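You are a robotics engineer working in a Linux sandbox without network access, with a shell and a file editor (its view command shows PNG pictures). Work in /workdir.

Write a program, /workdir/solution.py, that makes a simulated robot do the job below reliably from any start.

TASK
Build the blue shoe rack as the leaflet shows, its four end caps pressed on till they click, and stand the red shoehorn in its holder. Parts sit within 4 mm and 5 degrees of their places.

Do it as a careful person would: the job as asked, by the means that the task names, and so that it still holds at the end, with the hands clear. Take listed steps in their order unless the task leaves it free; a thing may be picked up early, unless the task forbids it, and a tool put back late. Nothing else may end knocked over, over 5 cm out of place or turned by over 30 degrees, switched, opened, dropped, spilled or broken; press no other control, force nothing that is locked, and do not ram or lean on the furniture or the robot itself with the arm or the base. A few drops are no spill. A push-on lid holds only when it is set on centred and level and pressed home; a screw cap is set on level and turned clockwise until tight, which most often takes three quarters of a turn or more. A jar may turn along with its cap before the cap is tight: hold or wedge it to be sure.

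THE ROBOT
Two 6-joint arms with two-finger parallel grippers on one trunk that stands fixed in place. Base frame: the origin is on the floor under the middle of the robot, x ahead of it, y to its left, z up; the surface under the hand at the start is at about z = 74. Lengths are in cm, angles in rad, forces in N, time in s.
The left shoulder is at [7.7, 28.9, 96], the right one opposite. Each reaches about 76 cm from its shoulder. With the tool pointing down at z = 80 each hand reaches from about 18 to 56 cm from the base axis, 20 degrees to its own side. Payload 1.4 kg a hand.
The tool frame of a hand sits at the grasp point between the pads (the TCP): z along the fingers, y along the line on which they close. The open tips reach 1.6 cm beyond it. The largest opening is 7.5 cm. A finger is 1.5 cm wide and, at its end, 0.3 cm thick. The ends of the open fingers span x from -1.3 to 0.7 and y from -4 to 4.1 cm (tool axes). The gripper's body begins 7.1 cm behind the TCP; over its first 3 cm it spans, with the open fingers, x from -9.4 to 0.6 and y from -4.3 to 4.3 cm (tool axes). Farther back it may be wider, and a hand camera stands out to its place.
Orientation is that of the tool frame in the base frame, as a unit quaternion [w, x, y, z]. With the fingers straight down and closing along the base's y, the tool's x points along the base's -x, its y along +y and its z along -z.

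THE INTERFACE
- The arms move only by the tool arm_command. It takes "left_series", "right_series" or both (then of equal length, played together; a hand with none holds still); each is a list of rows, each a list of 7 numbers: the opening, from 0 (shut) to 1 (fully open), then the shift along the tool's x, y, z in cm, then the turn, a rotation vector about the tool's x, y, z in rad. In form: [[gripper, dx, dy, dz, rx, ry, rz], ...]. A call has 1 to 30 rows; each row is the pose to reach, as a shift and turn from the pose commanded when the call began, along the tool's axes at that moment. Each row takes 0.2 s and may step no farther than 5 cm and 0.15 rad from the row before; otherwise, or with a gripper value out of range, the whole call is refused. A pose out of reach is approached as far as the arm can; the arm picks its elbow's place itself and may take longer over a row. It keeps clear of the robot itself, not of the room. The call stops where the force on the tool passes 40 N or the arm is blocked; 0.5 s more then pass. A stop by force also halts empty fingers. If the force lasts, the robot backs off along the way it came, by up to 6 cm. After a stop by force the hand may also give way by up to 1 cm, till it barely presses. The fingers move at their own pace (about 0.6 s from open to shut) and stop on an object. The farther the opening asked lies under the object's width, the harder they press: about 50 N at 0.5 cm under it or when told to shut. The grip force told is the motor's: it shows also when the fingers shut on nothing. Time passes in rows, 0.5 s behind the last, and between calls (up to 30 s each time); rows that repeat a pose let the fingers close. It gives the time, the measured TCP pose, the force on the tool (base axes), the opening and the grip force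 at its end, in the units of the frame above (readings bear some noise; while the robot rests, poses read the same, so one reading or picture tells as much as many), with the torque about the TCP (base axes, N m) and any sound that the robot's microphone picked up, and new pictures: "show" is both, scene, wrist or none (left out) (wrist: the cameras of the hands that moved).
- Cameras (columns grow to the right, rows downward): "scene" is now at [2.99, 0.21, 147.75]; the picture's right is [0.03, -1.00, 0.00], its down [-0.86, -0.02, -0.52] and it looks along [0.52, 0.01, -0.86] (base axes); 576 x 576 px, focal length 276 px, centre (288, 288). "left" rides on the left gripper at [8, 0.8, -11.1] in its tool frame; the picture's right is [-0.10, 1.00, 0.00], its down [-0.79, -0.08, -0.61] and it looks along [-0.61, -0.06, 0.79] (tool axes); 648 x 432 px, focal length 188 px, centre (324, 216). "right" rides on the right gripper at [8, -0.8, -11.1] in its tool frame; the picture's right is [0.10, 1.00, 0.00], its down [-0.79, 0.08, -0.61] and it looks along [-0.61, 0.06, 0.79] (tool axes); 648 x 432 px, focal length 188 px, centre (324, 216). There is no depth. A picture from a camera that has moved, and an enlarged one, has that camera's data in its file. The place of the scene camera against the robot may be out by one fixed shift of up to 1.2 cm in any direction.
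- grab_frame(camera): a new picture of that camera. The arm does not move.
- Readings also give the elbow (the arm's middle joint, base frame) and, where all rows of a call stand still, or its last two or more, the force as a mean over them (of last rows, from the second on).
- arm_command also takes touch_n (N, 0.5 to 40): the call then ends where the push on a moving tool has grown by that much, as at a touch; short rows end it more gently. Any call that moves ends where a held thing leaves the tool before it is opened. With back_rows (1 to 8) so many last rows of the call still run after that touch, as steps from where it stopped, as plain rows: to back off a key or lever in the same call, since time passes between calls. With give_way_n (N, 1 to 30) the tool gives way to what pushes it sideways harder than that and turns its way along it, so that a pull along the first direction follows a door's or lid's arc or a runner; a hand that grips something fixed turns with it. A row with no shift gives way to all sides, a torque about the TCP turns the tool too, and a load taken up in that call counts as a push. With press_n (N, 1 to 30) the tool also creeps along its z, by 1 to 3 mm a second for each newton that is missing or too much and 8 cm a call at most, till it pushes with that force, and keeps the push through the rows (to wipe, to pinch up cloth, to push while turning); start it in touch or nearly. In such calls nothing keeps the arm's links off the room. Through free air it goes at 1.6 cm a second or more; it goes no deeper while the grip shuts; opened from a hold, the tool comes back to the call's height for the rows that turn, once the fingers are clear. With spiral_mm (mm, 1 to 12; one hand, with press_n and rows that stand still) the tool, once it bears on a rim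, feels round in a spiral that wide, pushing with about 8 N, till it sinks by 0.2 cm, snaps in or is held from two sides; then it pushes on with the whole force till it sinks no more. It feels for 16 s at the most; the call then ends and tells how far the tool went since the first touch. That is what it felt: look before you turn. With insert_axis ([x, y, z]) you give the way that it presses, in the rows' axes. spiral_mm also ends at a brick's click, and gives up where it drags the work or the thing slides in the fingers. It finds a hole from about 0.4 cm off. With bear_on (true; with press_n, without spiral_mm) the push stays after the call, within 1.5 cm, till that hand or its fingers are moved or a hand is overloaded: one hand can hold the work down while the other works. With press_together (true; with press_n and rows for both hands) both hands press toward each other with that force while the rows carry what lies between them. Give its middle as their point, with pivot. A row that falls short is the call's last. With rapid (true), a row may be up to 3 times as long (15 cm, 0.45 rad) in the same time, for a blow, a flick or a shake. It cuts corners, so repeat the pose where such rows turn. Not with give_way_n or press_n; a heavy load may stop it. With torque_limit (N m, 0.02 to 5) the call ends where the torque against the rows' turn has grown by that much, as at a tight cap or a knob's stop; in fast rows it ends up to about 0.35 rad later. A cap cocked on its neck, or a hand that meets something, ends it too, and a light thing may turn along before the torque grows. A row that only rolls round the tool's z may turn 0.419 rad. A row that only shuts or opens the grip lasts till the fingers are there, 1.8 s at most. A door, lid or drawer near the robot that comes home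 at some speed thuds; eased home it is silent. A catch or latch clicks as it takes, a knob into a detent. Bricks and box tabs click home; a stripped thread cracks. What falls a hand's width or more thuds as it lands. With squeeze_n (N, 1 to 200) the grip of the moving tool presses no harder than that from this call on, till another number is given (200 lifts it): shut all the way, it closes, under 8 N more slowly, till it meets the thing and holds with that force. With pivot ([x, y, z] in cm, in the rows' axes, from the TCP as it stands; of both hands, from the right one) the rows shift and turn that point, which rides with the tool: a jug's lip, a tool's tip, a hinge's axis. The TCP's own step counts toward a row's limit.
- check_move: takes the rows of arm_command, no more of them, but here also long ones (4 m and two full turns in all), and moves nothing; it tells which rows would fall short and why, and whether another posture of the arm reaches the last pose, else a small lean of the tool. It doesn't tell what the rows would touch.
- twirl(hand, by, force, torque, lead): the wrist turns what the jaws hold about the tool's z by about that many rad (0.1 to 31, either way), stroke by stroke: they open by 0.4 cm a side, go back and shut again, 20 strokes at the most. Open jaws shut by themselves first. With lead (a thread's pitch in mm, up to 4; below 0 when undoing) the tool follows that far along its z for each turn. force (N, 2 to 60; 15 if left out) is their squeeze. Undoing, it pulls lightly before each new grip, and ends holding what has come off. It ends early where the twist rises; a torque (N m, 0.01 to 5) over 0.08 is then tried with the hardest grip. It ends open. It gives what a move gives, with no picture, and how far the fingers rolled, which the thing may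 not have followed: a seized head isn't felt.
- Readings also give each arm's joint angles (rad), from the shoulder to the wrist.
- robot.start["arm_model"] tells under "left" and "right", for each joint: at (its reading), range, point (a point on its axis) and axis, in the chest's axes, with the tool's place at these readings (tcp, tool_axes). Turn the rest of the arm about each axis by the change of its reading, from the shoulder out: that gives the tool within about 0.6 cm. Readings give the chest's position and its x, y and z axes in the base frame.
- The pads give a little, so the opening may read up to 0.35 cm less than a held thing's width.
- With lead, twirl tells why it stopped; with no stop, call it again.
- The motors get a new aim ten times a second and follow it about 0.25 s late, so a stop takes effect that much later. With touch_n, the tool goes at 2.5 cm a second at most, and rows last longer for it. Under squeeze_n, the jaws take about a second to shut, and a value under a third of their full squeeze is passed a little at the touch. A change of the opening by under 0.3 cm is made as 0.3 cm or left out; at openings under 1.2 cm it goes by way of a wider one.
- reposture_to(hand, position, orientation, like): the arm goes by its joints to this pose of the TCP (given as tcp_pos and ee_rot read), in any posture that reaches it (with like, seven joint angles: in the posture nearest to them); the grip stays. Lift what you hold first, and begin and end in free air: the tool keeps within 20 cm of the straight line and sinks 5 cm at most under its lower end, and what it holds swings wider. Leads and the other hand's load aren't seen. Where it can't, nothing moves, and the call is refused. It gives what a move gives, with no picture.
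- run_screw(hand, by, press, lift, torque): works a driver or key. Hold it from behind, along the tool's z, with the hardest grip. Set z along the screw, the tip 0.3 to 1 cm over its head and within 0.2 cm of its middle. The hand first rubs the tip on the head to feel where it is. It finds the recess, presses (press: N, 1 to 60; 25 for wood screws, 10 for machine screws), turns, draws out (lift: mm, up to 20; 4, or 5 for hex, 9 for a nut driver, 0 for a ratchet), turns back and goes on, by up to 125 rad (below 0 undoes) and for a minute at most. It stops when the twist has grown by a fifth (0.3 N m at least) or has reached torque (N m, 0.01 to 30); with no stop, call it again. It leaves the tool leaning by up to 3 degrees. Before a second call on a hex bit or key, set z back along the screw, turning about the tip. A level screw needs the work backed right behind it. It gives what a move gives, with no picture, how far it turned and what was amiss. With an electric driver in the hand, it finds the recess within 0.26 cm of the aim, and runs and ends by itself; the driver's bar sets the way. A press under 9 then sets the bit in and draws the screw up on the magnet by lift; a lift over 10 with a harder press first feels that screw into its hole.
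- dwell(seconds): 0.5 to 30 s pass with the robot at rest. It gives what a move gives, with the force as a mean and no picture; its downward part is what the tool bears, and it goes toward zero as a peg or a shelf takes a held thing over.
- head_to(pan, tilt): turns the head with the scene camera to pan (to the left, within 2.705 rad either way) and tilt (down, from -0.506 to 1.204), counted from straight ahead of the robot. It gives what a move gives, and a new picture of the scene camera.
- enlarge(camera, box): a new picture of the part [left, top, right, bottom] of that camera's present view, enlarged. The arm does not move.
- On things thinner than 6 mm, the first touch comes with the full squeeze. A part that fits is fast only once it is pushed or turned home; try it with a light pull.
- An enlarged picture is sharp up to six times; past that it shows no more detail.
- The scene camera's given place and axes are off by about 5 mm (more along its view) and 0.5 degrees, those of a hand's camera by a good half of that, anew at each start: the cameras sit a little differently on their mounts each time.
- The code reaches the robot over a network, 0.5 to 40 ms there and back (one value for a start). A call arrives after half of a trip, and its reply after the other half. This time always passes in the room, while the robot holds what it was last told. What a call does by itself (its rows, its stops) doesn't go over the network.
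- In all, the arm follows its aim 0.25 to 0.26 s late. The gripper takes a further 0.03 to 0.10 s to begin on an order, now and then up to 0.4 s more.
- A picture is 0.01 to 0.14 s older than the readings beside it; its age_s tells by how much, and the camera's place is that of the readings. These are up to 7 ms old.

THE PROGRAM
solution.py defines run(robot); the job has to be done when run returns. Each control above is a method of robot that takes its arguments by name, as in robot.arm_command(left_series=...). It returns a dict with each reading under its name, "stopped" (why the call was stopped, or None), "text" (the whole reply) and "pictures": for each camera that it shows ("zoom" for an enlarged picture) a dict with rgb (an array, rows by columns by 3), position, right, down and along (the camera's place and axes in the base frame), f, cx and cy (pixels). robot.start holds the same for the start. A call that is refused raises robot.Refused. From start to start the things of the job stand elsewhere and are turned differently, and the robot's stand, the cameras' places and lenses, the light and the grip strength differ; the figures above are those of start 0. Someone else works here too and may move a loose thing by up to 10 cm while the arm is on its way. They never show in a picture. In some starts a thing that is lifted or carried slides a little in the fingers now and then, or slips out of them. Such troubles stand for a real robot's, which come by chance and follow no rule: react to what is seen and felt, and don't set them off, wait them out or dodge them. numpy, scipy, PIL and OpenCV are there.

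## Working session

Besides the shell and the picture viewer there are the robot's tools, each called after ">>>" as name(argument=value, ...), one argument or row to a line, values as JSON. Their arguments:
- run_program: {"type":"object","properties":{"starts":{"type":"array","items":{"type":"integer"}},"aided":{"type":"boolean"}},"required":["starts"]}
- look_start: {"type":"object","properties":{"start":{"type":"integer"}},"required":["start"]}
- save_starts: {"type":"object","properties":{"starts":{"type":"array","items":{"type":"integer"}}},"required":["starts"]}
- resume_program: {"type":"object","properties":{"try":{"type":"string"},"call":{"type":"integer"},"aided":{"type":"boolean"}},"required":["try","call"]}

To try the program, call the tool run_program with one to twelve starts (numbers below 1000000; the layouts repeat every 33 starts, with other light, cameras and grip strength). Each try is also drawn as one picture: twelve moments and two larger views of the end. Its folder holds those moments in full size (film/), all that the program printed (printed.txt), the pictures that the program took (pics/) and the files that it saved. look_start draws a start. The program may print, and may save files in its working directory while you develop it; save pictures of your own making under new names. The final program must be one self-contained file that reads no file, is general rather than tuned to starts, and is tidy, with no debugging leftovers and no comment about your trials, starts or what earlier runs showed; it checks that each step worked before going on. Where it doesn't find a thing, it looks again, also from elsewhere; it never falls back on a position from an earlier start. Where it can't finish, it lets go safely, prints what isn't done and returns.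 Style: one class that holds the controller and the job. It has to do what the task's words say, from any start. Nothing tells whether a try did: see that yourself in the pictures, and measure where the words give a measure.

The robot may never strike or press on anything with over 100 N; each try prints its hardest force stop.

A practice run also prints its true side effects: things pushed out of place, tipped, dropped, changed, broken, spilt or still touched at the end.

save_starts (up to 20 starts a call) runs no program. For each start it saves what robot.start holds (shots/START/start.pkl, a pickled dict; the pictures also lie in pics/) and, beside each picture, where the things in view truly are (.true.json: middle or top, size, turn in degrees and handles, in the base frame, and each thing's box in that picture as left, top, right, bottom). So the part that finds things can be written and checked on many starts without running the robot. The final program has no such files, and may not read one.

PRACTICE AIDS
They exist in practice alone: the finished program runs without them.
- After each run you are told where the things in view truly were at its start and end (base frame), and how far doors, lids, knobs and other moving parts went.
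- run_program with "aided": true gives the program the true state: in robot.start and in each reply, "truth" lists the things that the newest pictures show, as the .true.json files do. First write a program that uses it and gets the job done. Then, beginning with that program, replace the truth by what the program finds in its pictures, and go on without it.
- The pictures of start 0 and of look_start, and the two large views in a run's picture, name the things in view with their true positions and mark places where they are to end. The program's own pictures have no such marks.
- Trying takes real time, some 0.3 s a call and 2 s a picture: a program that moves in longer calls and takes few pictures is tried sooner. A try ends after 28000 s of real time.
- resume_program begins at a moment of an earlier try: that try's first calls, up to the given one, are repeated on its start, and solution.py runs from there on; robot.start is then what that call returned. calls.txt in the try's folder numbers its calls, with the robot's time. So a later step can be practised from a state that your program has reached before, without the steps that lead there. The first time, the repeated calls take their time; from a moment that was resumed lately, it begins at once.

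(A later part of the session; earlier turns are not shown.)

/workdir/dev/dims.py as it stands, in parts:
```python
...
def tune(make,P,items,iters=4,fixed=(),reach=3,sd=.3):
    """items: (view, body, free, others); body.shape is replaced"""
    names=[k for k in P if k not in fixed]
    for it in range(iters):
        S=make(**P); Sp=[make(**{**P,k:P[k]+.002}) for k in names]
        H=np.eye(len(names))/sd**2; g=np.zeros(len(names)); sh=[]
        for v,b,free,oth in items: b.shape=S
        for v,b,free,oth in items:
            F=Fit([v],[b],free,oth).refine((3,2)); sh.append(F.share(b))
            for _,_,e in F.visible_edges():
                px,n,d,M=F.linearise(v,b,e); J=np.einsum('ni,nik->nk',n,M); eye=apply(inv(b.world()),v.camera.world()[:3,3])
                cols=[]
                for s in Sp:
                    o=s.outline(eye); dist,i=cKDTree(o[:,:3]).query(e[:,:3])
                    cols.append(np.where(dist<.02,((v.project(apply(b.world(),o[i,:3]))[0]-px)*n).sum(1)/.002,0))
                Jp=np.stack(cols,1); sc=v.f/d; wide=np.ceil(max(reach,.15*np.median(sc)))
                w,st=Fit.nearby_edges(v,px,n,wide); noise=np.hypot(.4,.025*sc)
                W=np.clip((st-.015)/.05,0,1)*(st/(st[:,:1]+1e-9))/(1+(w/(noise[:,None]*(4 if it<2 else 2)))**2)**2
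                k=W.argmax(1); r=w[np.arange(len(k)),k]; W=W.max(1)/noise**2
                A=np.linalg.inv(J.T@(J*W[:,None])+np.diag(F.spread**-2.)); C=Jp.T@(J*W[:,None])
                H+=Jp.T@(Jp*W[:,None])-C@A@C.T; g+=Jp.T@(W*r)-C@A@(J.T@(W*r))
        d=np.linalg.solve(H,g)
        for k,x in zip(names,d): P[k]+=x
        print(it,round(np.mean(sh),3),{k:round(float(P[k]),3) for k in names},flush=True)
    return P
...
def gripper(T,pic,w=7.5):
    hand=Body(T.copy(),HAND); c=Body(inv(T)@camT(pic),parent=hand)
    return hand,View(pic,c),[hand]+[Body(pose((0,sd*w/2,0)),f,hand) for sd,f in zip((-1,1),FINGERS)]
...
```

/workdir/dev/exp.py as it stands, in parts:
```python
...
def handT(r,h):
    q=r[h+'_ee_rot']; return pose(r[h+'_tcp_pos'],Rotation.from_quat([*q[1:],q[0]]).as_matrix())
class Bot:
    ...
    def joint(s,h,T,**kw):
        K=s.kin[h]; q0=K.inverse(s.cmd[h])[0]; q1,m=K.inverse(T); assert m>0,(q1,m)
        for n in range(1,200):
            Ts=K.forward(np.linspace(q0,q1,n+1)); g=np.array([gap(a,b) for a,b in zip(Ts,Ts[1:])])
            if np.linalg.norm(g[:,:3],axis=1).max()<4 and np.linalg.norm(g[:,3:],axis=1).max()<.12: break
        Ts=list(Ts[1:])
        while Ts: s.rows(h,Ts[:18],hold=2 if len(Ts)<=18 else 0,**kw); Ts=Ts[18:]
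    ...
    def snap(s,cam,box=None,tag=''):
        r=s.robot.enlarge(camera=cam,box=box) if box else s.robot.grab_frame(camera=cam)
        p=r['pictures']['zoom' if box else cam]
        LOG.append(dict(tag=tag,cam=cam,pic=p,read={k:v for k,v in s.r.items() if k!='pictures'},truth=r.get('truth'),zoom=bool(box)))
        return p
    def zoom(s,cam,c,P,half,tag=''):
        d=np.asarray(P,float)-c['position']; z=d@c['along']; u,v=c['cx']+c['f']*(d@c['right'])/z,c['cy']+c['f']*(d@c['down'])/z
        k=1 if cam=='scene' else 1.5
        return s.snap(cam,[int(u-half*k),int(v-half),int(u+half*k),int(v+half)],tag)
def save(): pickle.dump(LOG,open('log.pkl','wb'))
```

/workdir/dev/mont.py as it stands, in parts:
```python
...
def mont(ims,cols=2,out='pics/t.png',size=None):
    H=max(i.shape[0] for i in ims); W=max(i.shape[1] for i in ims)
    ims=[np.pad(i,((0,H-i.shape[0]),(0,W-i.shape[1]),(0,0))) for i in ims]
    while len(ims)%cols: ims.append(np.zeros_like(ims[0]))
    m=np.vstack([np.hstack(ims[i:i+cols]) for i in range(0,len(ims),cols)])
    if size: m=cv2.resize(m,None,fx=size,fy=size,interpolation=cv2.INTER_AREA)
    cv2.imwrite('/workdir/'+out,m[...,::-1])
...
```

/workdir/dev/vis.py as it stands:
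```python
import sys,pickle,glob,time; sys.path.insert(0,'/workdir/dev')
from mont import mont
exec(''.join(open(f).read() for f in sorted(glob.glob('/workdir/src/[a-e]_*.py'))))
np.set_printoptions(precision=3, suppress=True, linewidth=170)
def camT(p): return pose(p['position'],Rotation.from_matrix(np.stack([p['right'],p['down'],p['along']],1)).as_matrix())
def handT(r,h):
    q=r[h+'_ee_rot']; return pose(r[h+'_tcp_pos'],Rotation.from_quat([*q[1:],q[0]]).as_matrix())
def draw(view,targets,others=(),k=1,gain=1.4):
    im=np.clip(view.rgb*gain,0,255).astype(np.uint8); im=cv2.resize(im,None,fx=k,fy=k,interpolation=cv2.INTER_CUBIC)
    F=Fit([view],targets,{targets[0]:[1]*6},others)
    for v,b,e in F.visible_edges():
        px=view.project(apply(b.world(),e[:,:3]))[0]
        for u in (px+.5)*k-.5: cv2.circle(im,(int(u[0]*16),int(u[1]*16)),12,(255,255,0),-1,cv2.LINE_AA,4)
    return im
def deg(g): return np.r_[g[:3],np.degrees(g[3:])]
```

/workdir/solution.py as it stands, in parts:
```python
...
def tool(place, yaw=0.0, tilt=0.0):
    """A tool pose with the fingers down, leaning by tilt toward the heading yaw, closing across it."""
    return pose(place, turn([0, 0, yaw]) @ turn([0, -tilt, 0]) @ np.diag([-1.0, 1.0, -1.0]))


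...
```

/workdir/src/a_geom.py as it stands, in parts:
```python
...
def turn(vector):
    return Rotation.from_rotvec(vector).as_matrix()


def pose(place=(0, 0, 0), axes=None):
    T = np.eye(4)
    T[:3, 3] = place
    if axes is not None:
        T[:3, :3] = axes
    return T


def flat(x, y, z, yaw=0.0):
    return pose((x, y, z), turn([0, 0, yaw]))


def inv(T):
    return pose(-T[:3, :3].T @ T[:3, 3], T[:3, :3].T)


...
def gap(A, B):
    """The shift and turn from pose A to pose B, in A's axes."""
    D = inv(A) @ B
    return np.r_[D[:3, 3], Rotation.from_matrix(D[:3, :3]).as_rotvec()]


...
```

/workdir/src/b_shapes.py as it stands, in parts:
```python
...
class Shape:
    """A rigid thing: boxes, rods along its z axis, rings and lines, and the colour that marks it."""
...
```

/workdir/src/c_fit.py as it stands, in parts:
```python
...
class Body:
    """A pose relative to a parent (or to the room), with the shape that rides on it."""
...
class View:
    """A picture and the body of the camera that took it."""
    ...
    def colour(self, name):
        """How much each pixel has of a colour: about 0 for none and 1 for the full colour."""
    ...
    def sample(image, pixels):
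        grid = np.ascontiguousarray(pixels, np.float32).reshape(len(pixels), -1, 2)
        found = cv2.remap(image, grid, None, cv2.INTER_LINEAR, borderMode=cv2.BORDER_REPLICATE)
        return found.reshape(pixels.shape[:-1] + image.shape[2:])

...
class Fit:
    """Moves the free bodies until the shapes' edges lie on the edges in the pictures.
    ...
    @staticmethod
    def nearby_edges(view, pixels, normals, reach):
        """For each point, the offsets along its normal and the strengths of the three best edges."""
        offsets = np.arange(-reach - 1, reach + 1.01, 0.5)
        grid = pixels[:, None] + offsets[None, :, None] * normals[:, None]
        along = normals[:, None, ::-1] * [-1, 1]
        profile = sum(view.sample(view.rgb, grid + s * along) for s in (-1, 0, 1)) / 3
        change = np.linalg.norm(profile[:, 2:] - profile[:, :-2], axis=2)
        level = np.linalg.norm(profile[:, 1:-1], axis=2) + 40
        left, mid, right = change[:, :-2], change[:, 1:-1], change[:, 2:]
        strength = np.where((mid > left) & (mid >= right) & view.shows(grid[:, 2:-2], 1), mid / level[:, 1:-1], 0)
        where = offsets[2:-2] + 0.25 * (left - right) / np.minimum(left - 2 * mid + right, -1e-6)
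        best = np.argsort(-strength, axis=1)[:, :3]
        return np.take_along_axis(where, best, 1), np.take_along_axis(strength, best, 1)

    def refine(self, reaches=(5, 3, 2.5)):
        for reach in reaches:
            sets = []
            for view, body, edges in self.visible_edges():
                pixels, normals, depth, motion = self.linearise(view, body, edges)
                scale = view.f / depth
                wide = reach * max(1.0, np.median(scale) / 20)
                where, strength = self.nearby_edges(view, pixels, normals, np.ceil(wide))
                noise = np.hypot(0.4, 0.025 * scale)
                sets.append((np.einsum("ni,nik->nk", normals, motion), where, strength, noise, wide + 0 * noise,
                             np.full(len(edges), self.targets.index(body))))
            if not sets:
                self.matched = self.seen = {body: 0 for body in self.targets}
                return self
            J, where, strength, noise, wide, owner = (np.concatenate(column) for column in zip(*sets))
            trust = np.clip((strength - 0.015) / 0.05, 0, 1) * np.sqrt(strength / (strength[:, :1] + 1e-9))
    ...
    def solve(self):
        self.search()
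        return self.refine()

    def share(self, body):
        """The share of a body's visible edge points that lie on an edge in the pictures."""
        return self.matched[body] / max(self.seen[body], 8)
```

View /workdir/pics/t.png

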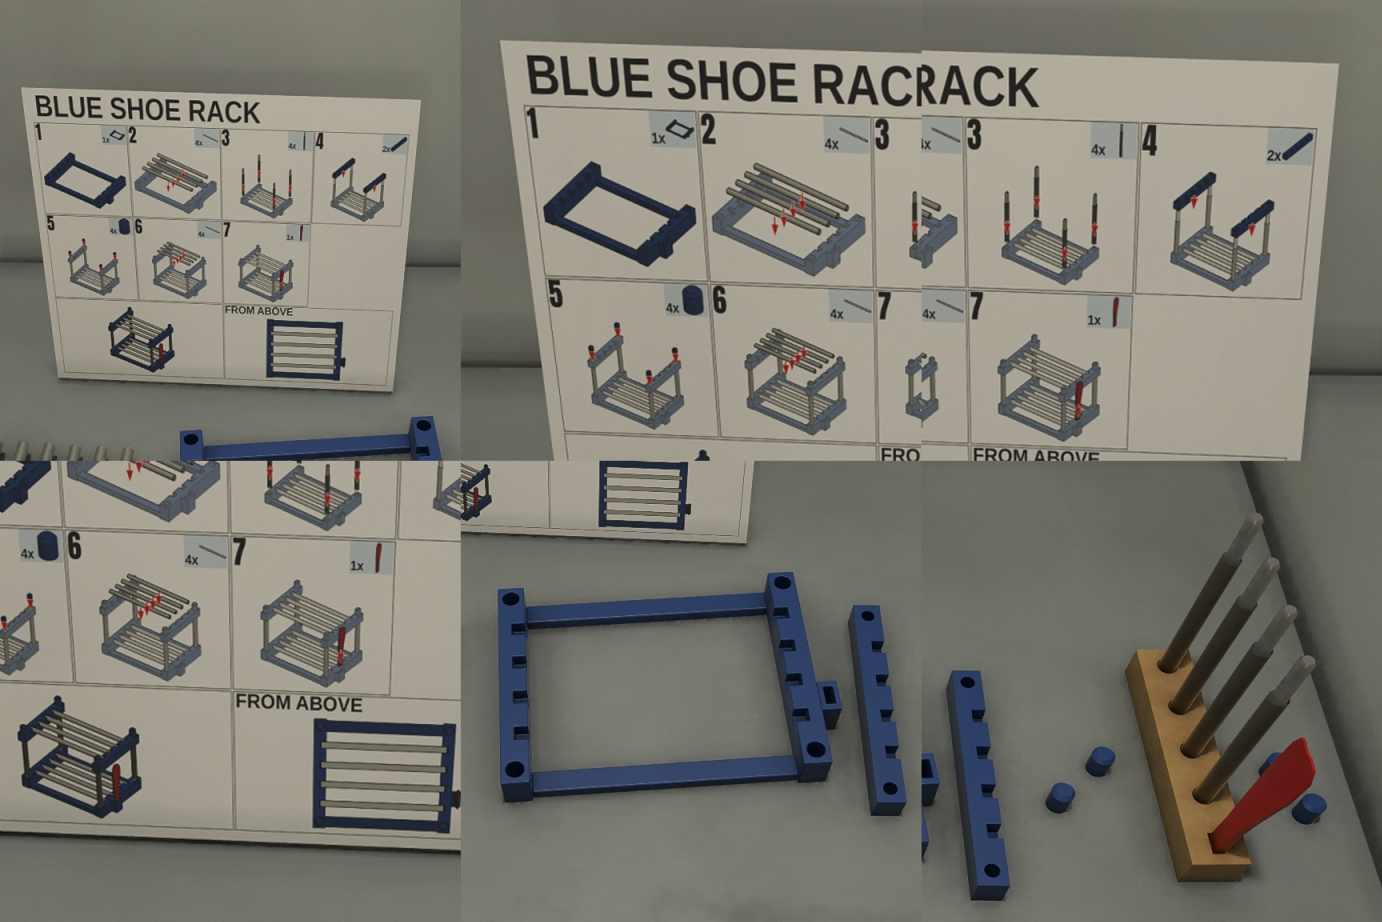

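```bash
cd /workdir && cat > dev/t9.py <<'E'
from dims import *
import t6
L=pickle.load(open('runs/008_start3/log.pkl','rb'))
def TRAYS(cx=9.5,ct=.775,h=2.05,Y=12.55,gw=.775,fl=1.35,b0=11.2,bh=.8,P=3.1):
    ends=[-Y]+[(k-3.5)*P+s*gw for k in range(8) for s in(-1,1)]+[Y]
    return Shape('wood',boxes=[[(x-ct,a,fl),(x+ct,b,h)] for x in(-cx,cx) for a,b in zip(ends[::2],ends[1::2])]+[[(x-ct,-Y,0),(x+ct,Y,fl)] for x in(-cx,cx)]+[[(ct-cx,a,0),(cx-ct,b,bh)] for a,b in((-Y,-b0),(b0,Y))])
def RAILS(r=.65,L=13.35): return Shape('grey',rods=[(-L,L,r)],rings=[(0,0,s*L,r) for s in(-1,1)])
tray=Body(flat(49.95,31.95,74,np.radians(-1)),TRAYS())
rails=[Body(pose((0,(k-3.5)*3.1,2.0),turn([0,np.pi/2,0])),RAILS(),tray) for k in range(8)]
hand,v,oth=gripper(handT(L[0]['read'],'left'),L[0]['pic'])
F=Fit([v],[tray],{hand:[.7]*3+[.05]*3},oth+rails).solve(); print(F.share(tray))
Z=[View(L[i]['pic'],v.camera) for i in(1,2)]
F=Fit([v]+Z,[tray]+rails,{hand:[.2]*3+[.02]*3},oth).refine(); print([round(F.share(b),2) for b in F.targets])
F=Fit([t6.V[6]],[tray]+rails,{t6.cam:[.2]*3+[.002]*3}).solve(); print([round(F.share(b),2) for b in F.targets])
if __name__=='__main__':
    a=draw(v,[tray]+rails,oth); b=draw(Z[0],[tray]+rails,oth); c=draw(Z[1],[tray]+rails,oth); d=draw(t6.V[6],[tray]+rails)
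    mont([a,b,c,L[1]['pic']['rgb'],d,t6.L[6]['pic']['rgb']],2)
E
python3 dev/t9.py | tail -3
```

```text
0.8580060422960725
[0.44, 0.34, 0.32, 0.36, 0.44, 0.49, 0.63, 0.34, 0.41]
[0.37, 0.5, 0.73, 0.82, 0.79, 0.65, 0.57, 0.71, 0.8]
```

View /workdir/pics/t.png

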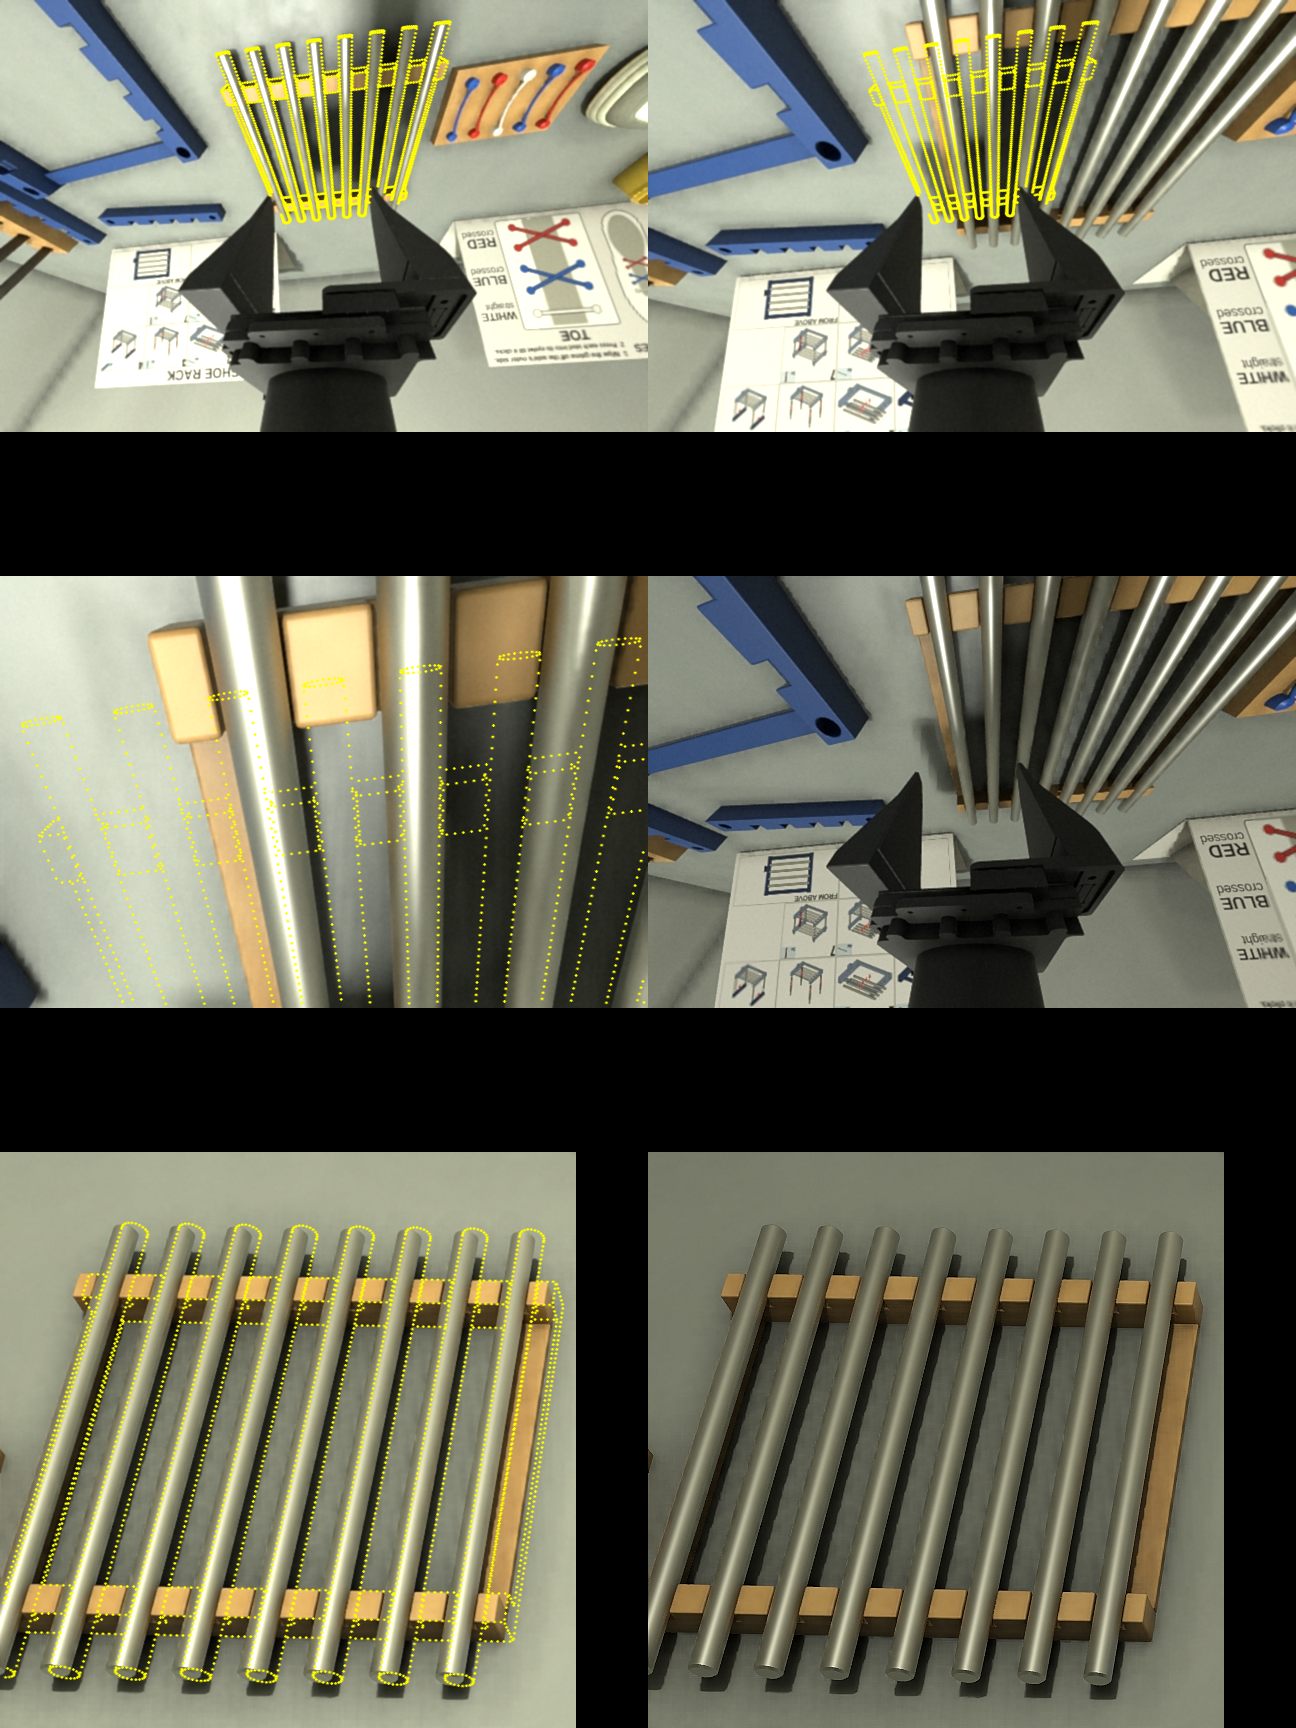

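```bash
cd /workdir && python3 - <<'E'
s=open('src/c_fit.py').read()
s=s.replace('''    def nearby_edges(view, pixels, normals, reach):''','''    def nearby_edges(view, colour, pixels, normals, reach):''')
s=s.replace('''        where = offsets[2:-2]''','''        if colour != "grey":
            tint = ndimage.maximum_filter1d(view.sample(view.colour(colour), grid), 9, axis=1)
            strength = strength * np.clip(4 * tint[:, 2:-2] - 0.8, 0, 1)
        where = offsets[2:-2]''')
s=s.replace("self.nearby_edges(view, pixels,","self.nearby_edges(view, body.shape.colour, pixels,")
open('src/c_fit.py','w').write(s)
s=open('dev/dims.py').read().replace("Fit.nearby_edges(v,px","Fit.nearby_edges(v,b.shape.colour,px"); open('dev/dims.py','w').write(s)
s=open('dev/t9.py').read()
s=s[:s.index("Z=[View")]+'''
hand2,v2,oth2=gripper(handT(L[1]['read'],'left'),L[1]['pic']); hand2.T=hand2.T@inv(handT(L[0]['read'],'left'))@hand.T
F=Fit([v2],[tray],{hand2:[.4]*3+[.02]*3},oth2+rails).solve(); print(F.share(tray))
z=View(L[2]['pic'],v2.camera)
F=Fit([t6.V[6]],[tray],{t6.cam:[.2]*3+[.002]*3},rails).solve(); print([round(F.share(b),2) for b in F.targets])
P=tune(TRAYS,dict(cx=9.5,ct=.775,h=2.05,Y=12.55,gw=.775,fl=1.35,b0=11.2,bh=.8,P=3.1),[(v,tray,{hand:[.3]*3+[.02]*3},oth+rails),(v2,tray,{hand2:[.3]*3+[.02]*3},oth2+rails),(z,tray,{hand2:[.02]*3+[.001]*3},oth2+rails),(t6.V[6],tray,{t6.cam:[.1]*3+[.002]*3},rails)],6,fixed=('P','fl'),reach=5)
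print(deg(gap(camT(t6.L[0]['pic']),t6.cam.T)))
a=draw(v2,[tray]+rails,oth2); c=draw(z,[tray]+rails,oth2); d=draw(t6.V[6],[tray]+rails)
mont([c,d],2)
'''
open('dev/t9.py','w').write(s)
E
python3 dev/t9.py | tail -10
```

```text
0.8564954682779456
0.9107142857142857
[0.87]
0 0.896 {'cx': 9.504, 'ct': 0.776, 'h': 2.073, 'Y': 12.563, 'gw': 0.773, 'b0': 11.193, 'bh': 0.817}
1 0.889 {'cx': 9.505, 'ct': 0.776, 'h': 2.082, 'Y': 12.569, 'gw': 0.773, 'b0': 11.19, 'bh': 0.821}
2 0.887 {'cx': 9.503, 'ct': 0.777, 'h': 2.094, 'Y': 12.562, 'gw': 0.773, 'b0': 11.183, 'bh': 0.849}
3 0.882 {'cx': 9.498, 'ct': 0.777, 'h': 2.103, 'Y': 12.557, 'gw': 0.773, 'b0': 11.176, 'bh': 0.857}
4 0.882 {'cx': 9.494, 'ct': 0.777, 'h': 2.108, 'Y': 12.555, 'gw': 0.773, 'b0': 11.17, 'bh': 0.858}
5 0.88 {'cx': 9.491, 'ct': 0.776, 'h': 2.112, 'Y': 12.553, 'gw': 0.773, 'b0': 11.166, 'bh': 0.859}
[0.236 0.53  1.227 0.158 0.129 0.22 ]
```

View /workdir/pics/t.png

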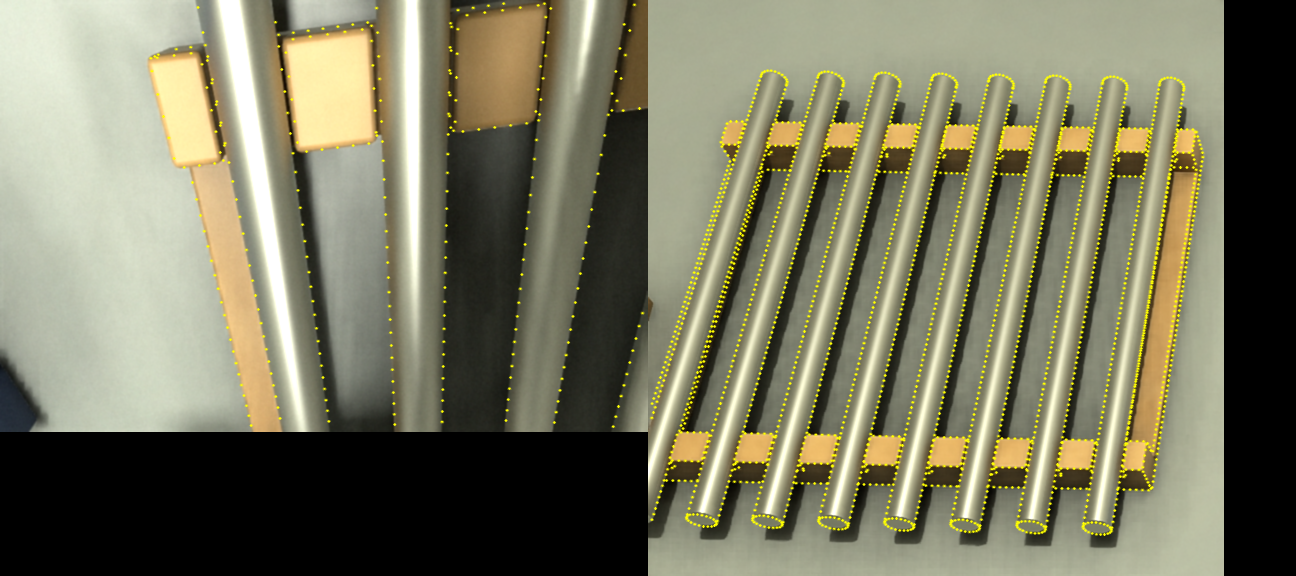

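```bash
cd /workdir
cat src/[a-d]_*.py dev/exp.py > solution.py && cat >> solution.py <<'E'
def run(robot):
    b=Bot(robot)
    first=[t for t in robot.start['truth'] if 'foot' in t['name']]
    for h,s in(('left',1),('right',-1)):
        b.joint(h,tool((25,45*s,100),0.6*s,0.1))
    c=b.snap('scene',tag='all')
    for P in((48,0,74),(50,-35,74),(46,34,74)): b.zoom('scene',c,P,96,'z')
    for h in('left','right'):
        c=b.snap(h,tag='open'); b.snap(h,[204,140,444,300],'openzoom')
    if first and abs(first[0]['centre'][0]-46.1)<.2:
        b.joint('left',tool((60,10,88),-0.2,1.0))
        c=b.snap('left',tag='leaf')
        for P in((76,-6,78),(76,-1,78),(76,4,78),(76,9,78),(77,-3,85),(77,3,85)): b.zoom('left',c,P,45,'leaf')
    save()
E
```

```text
(no output)
```

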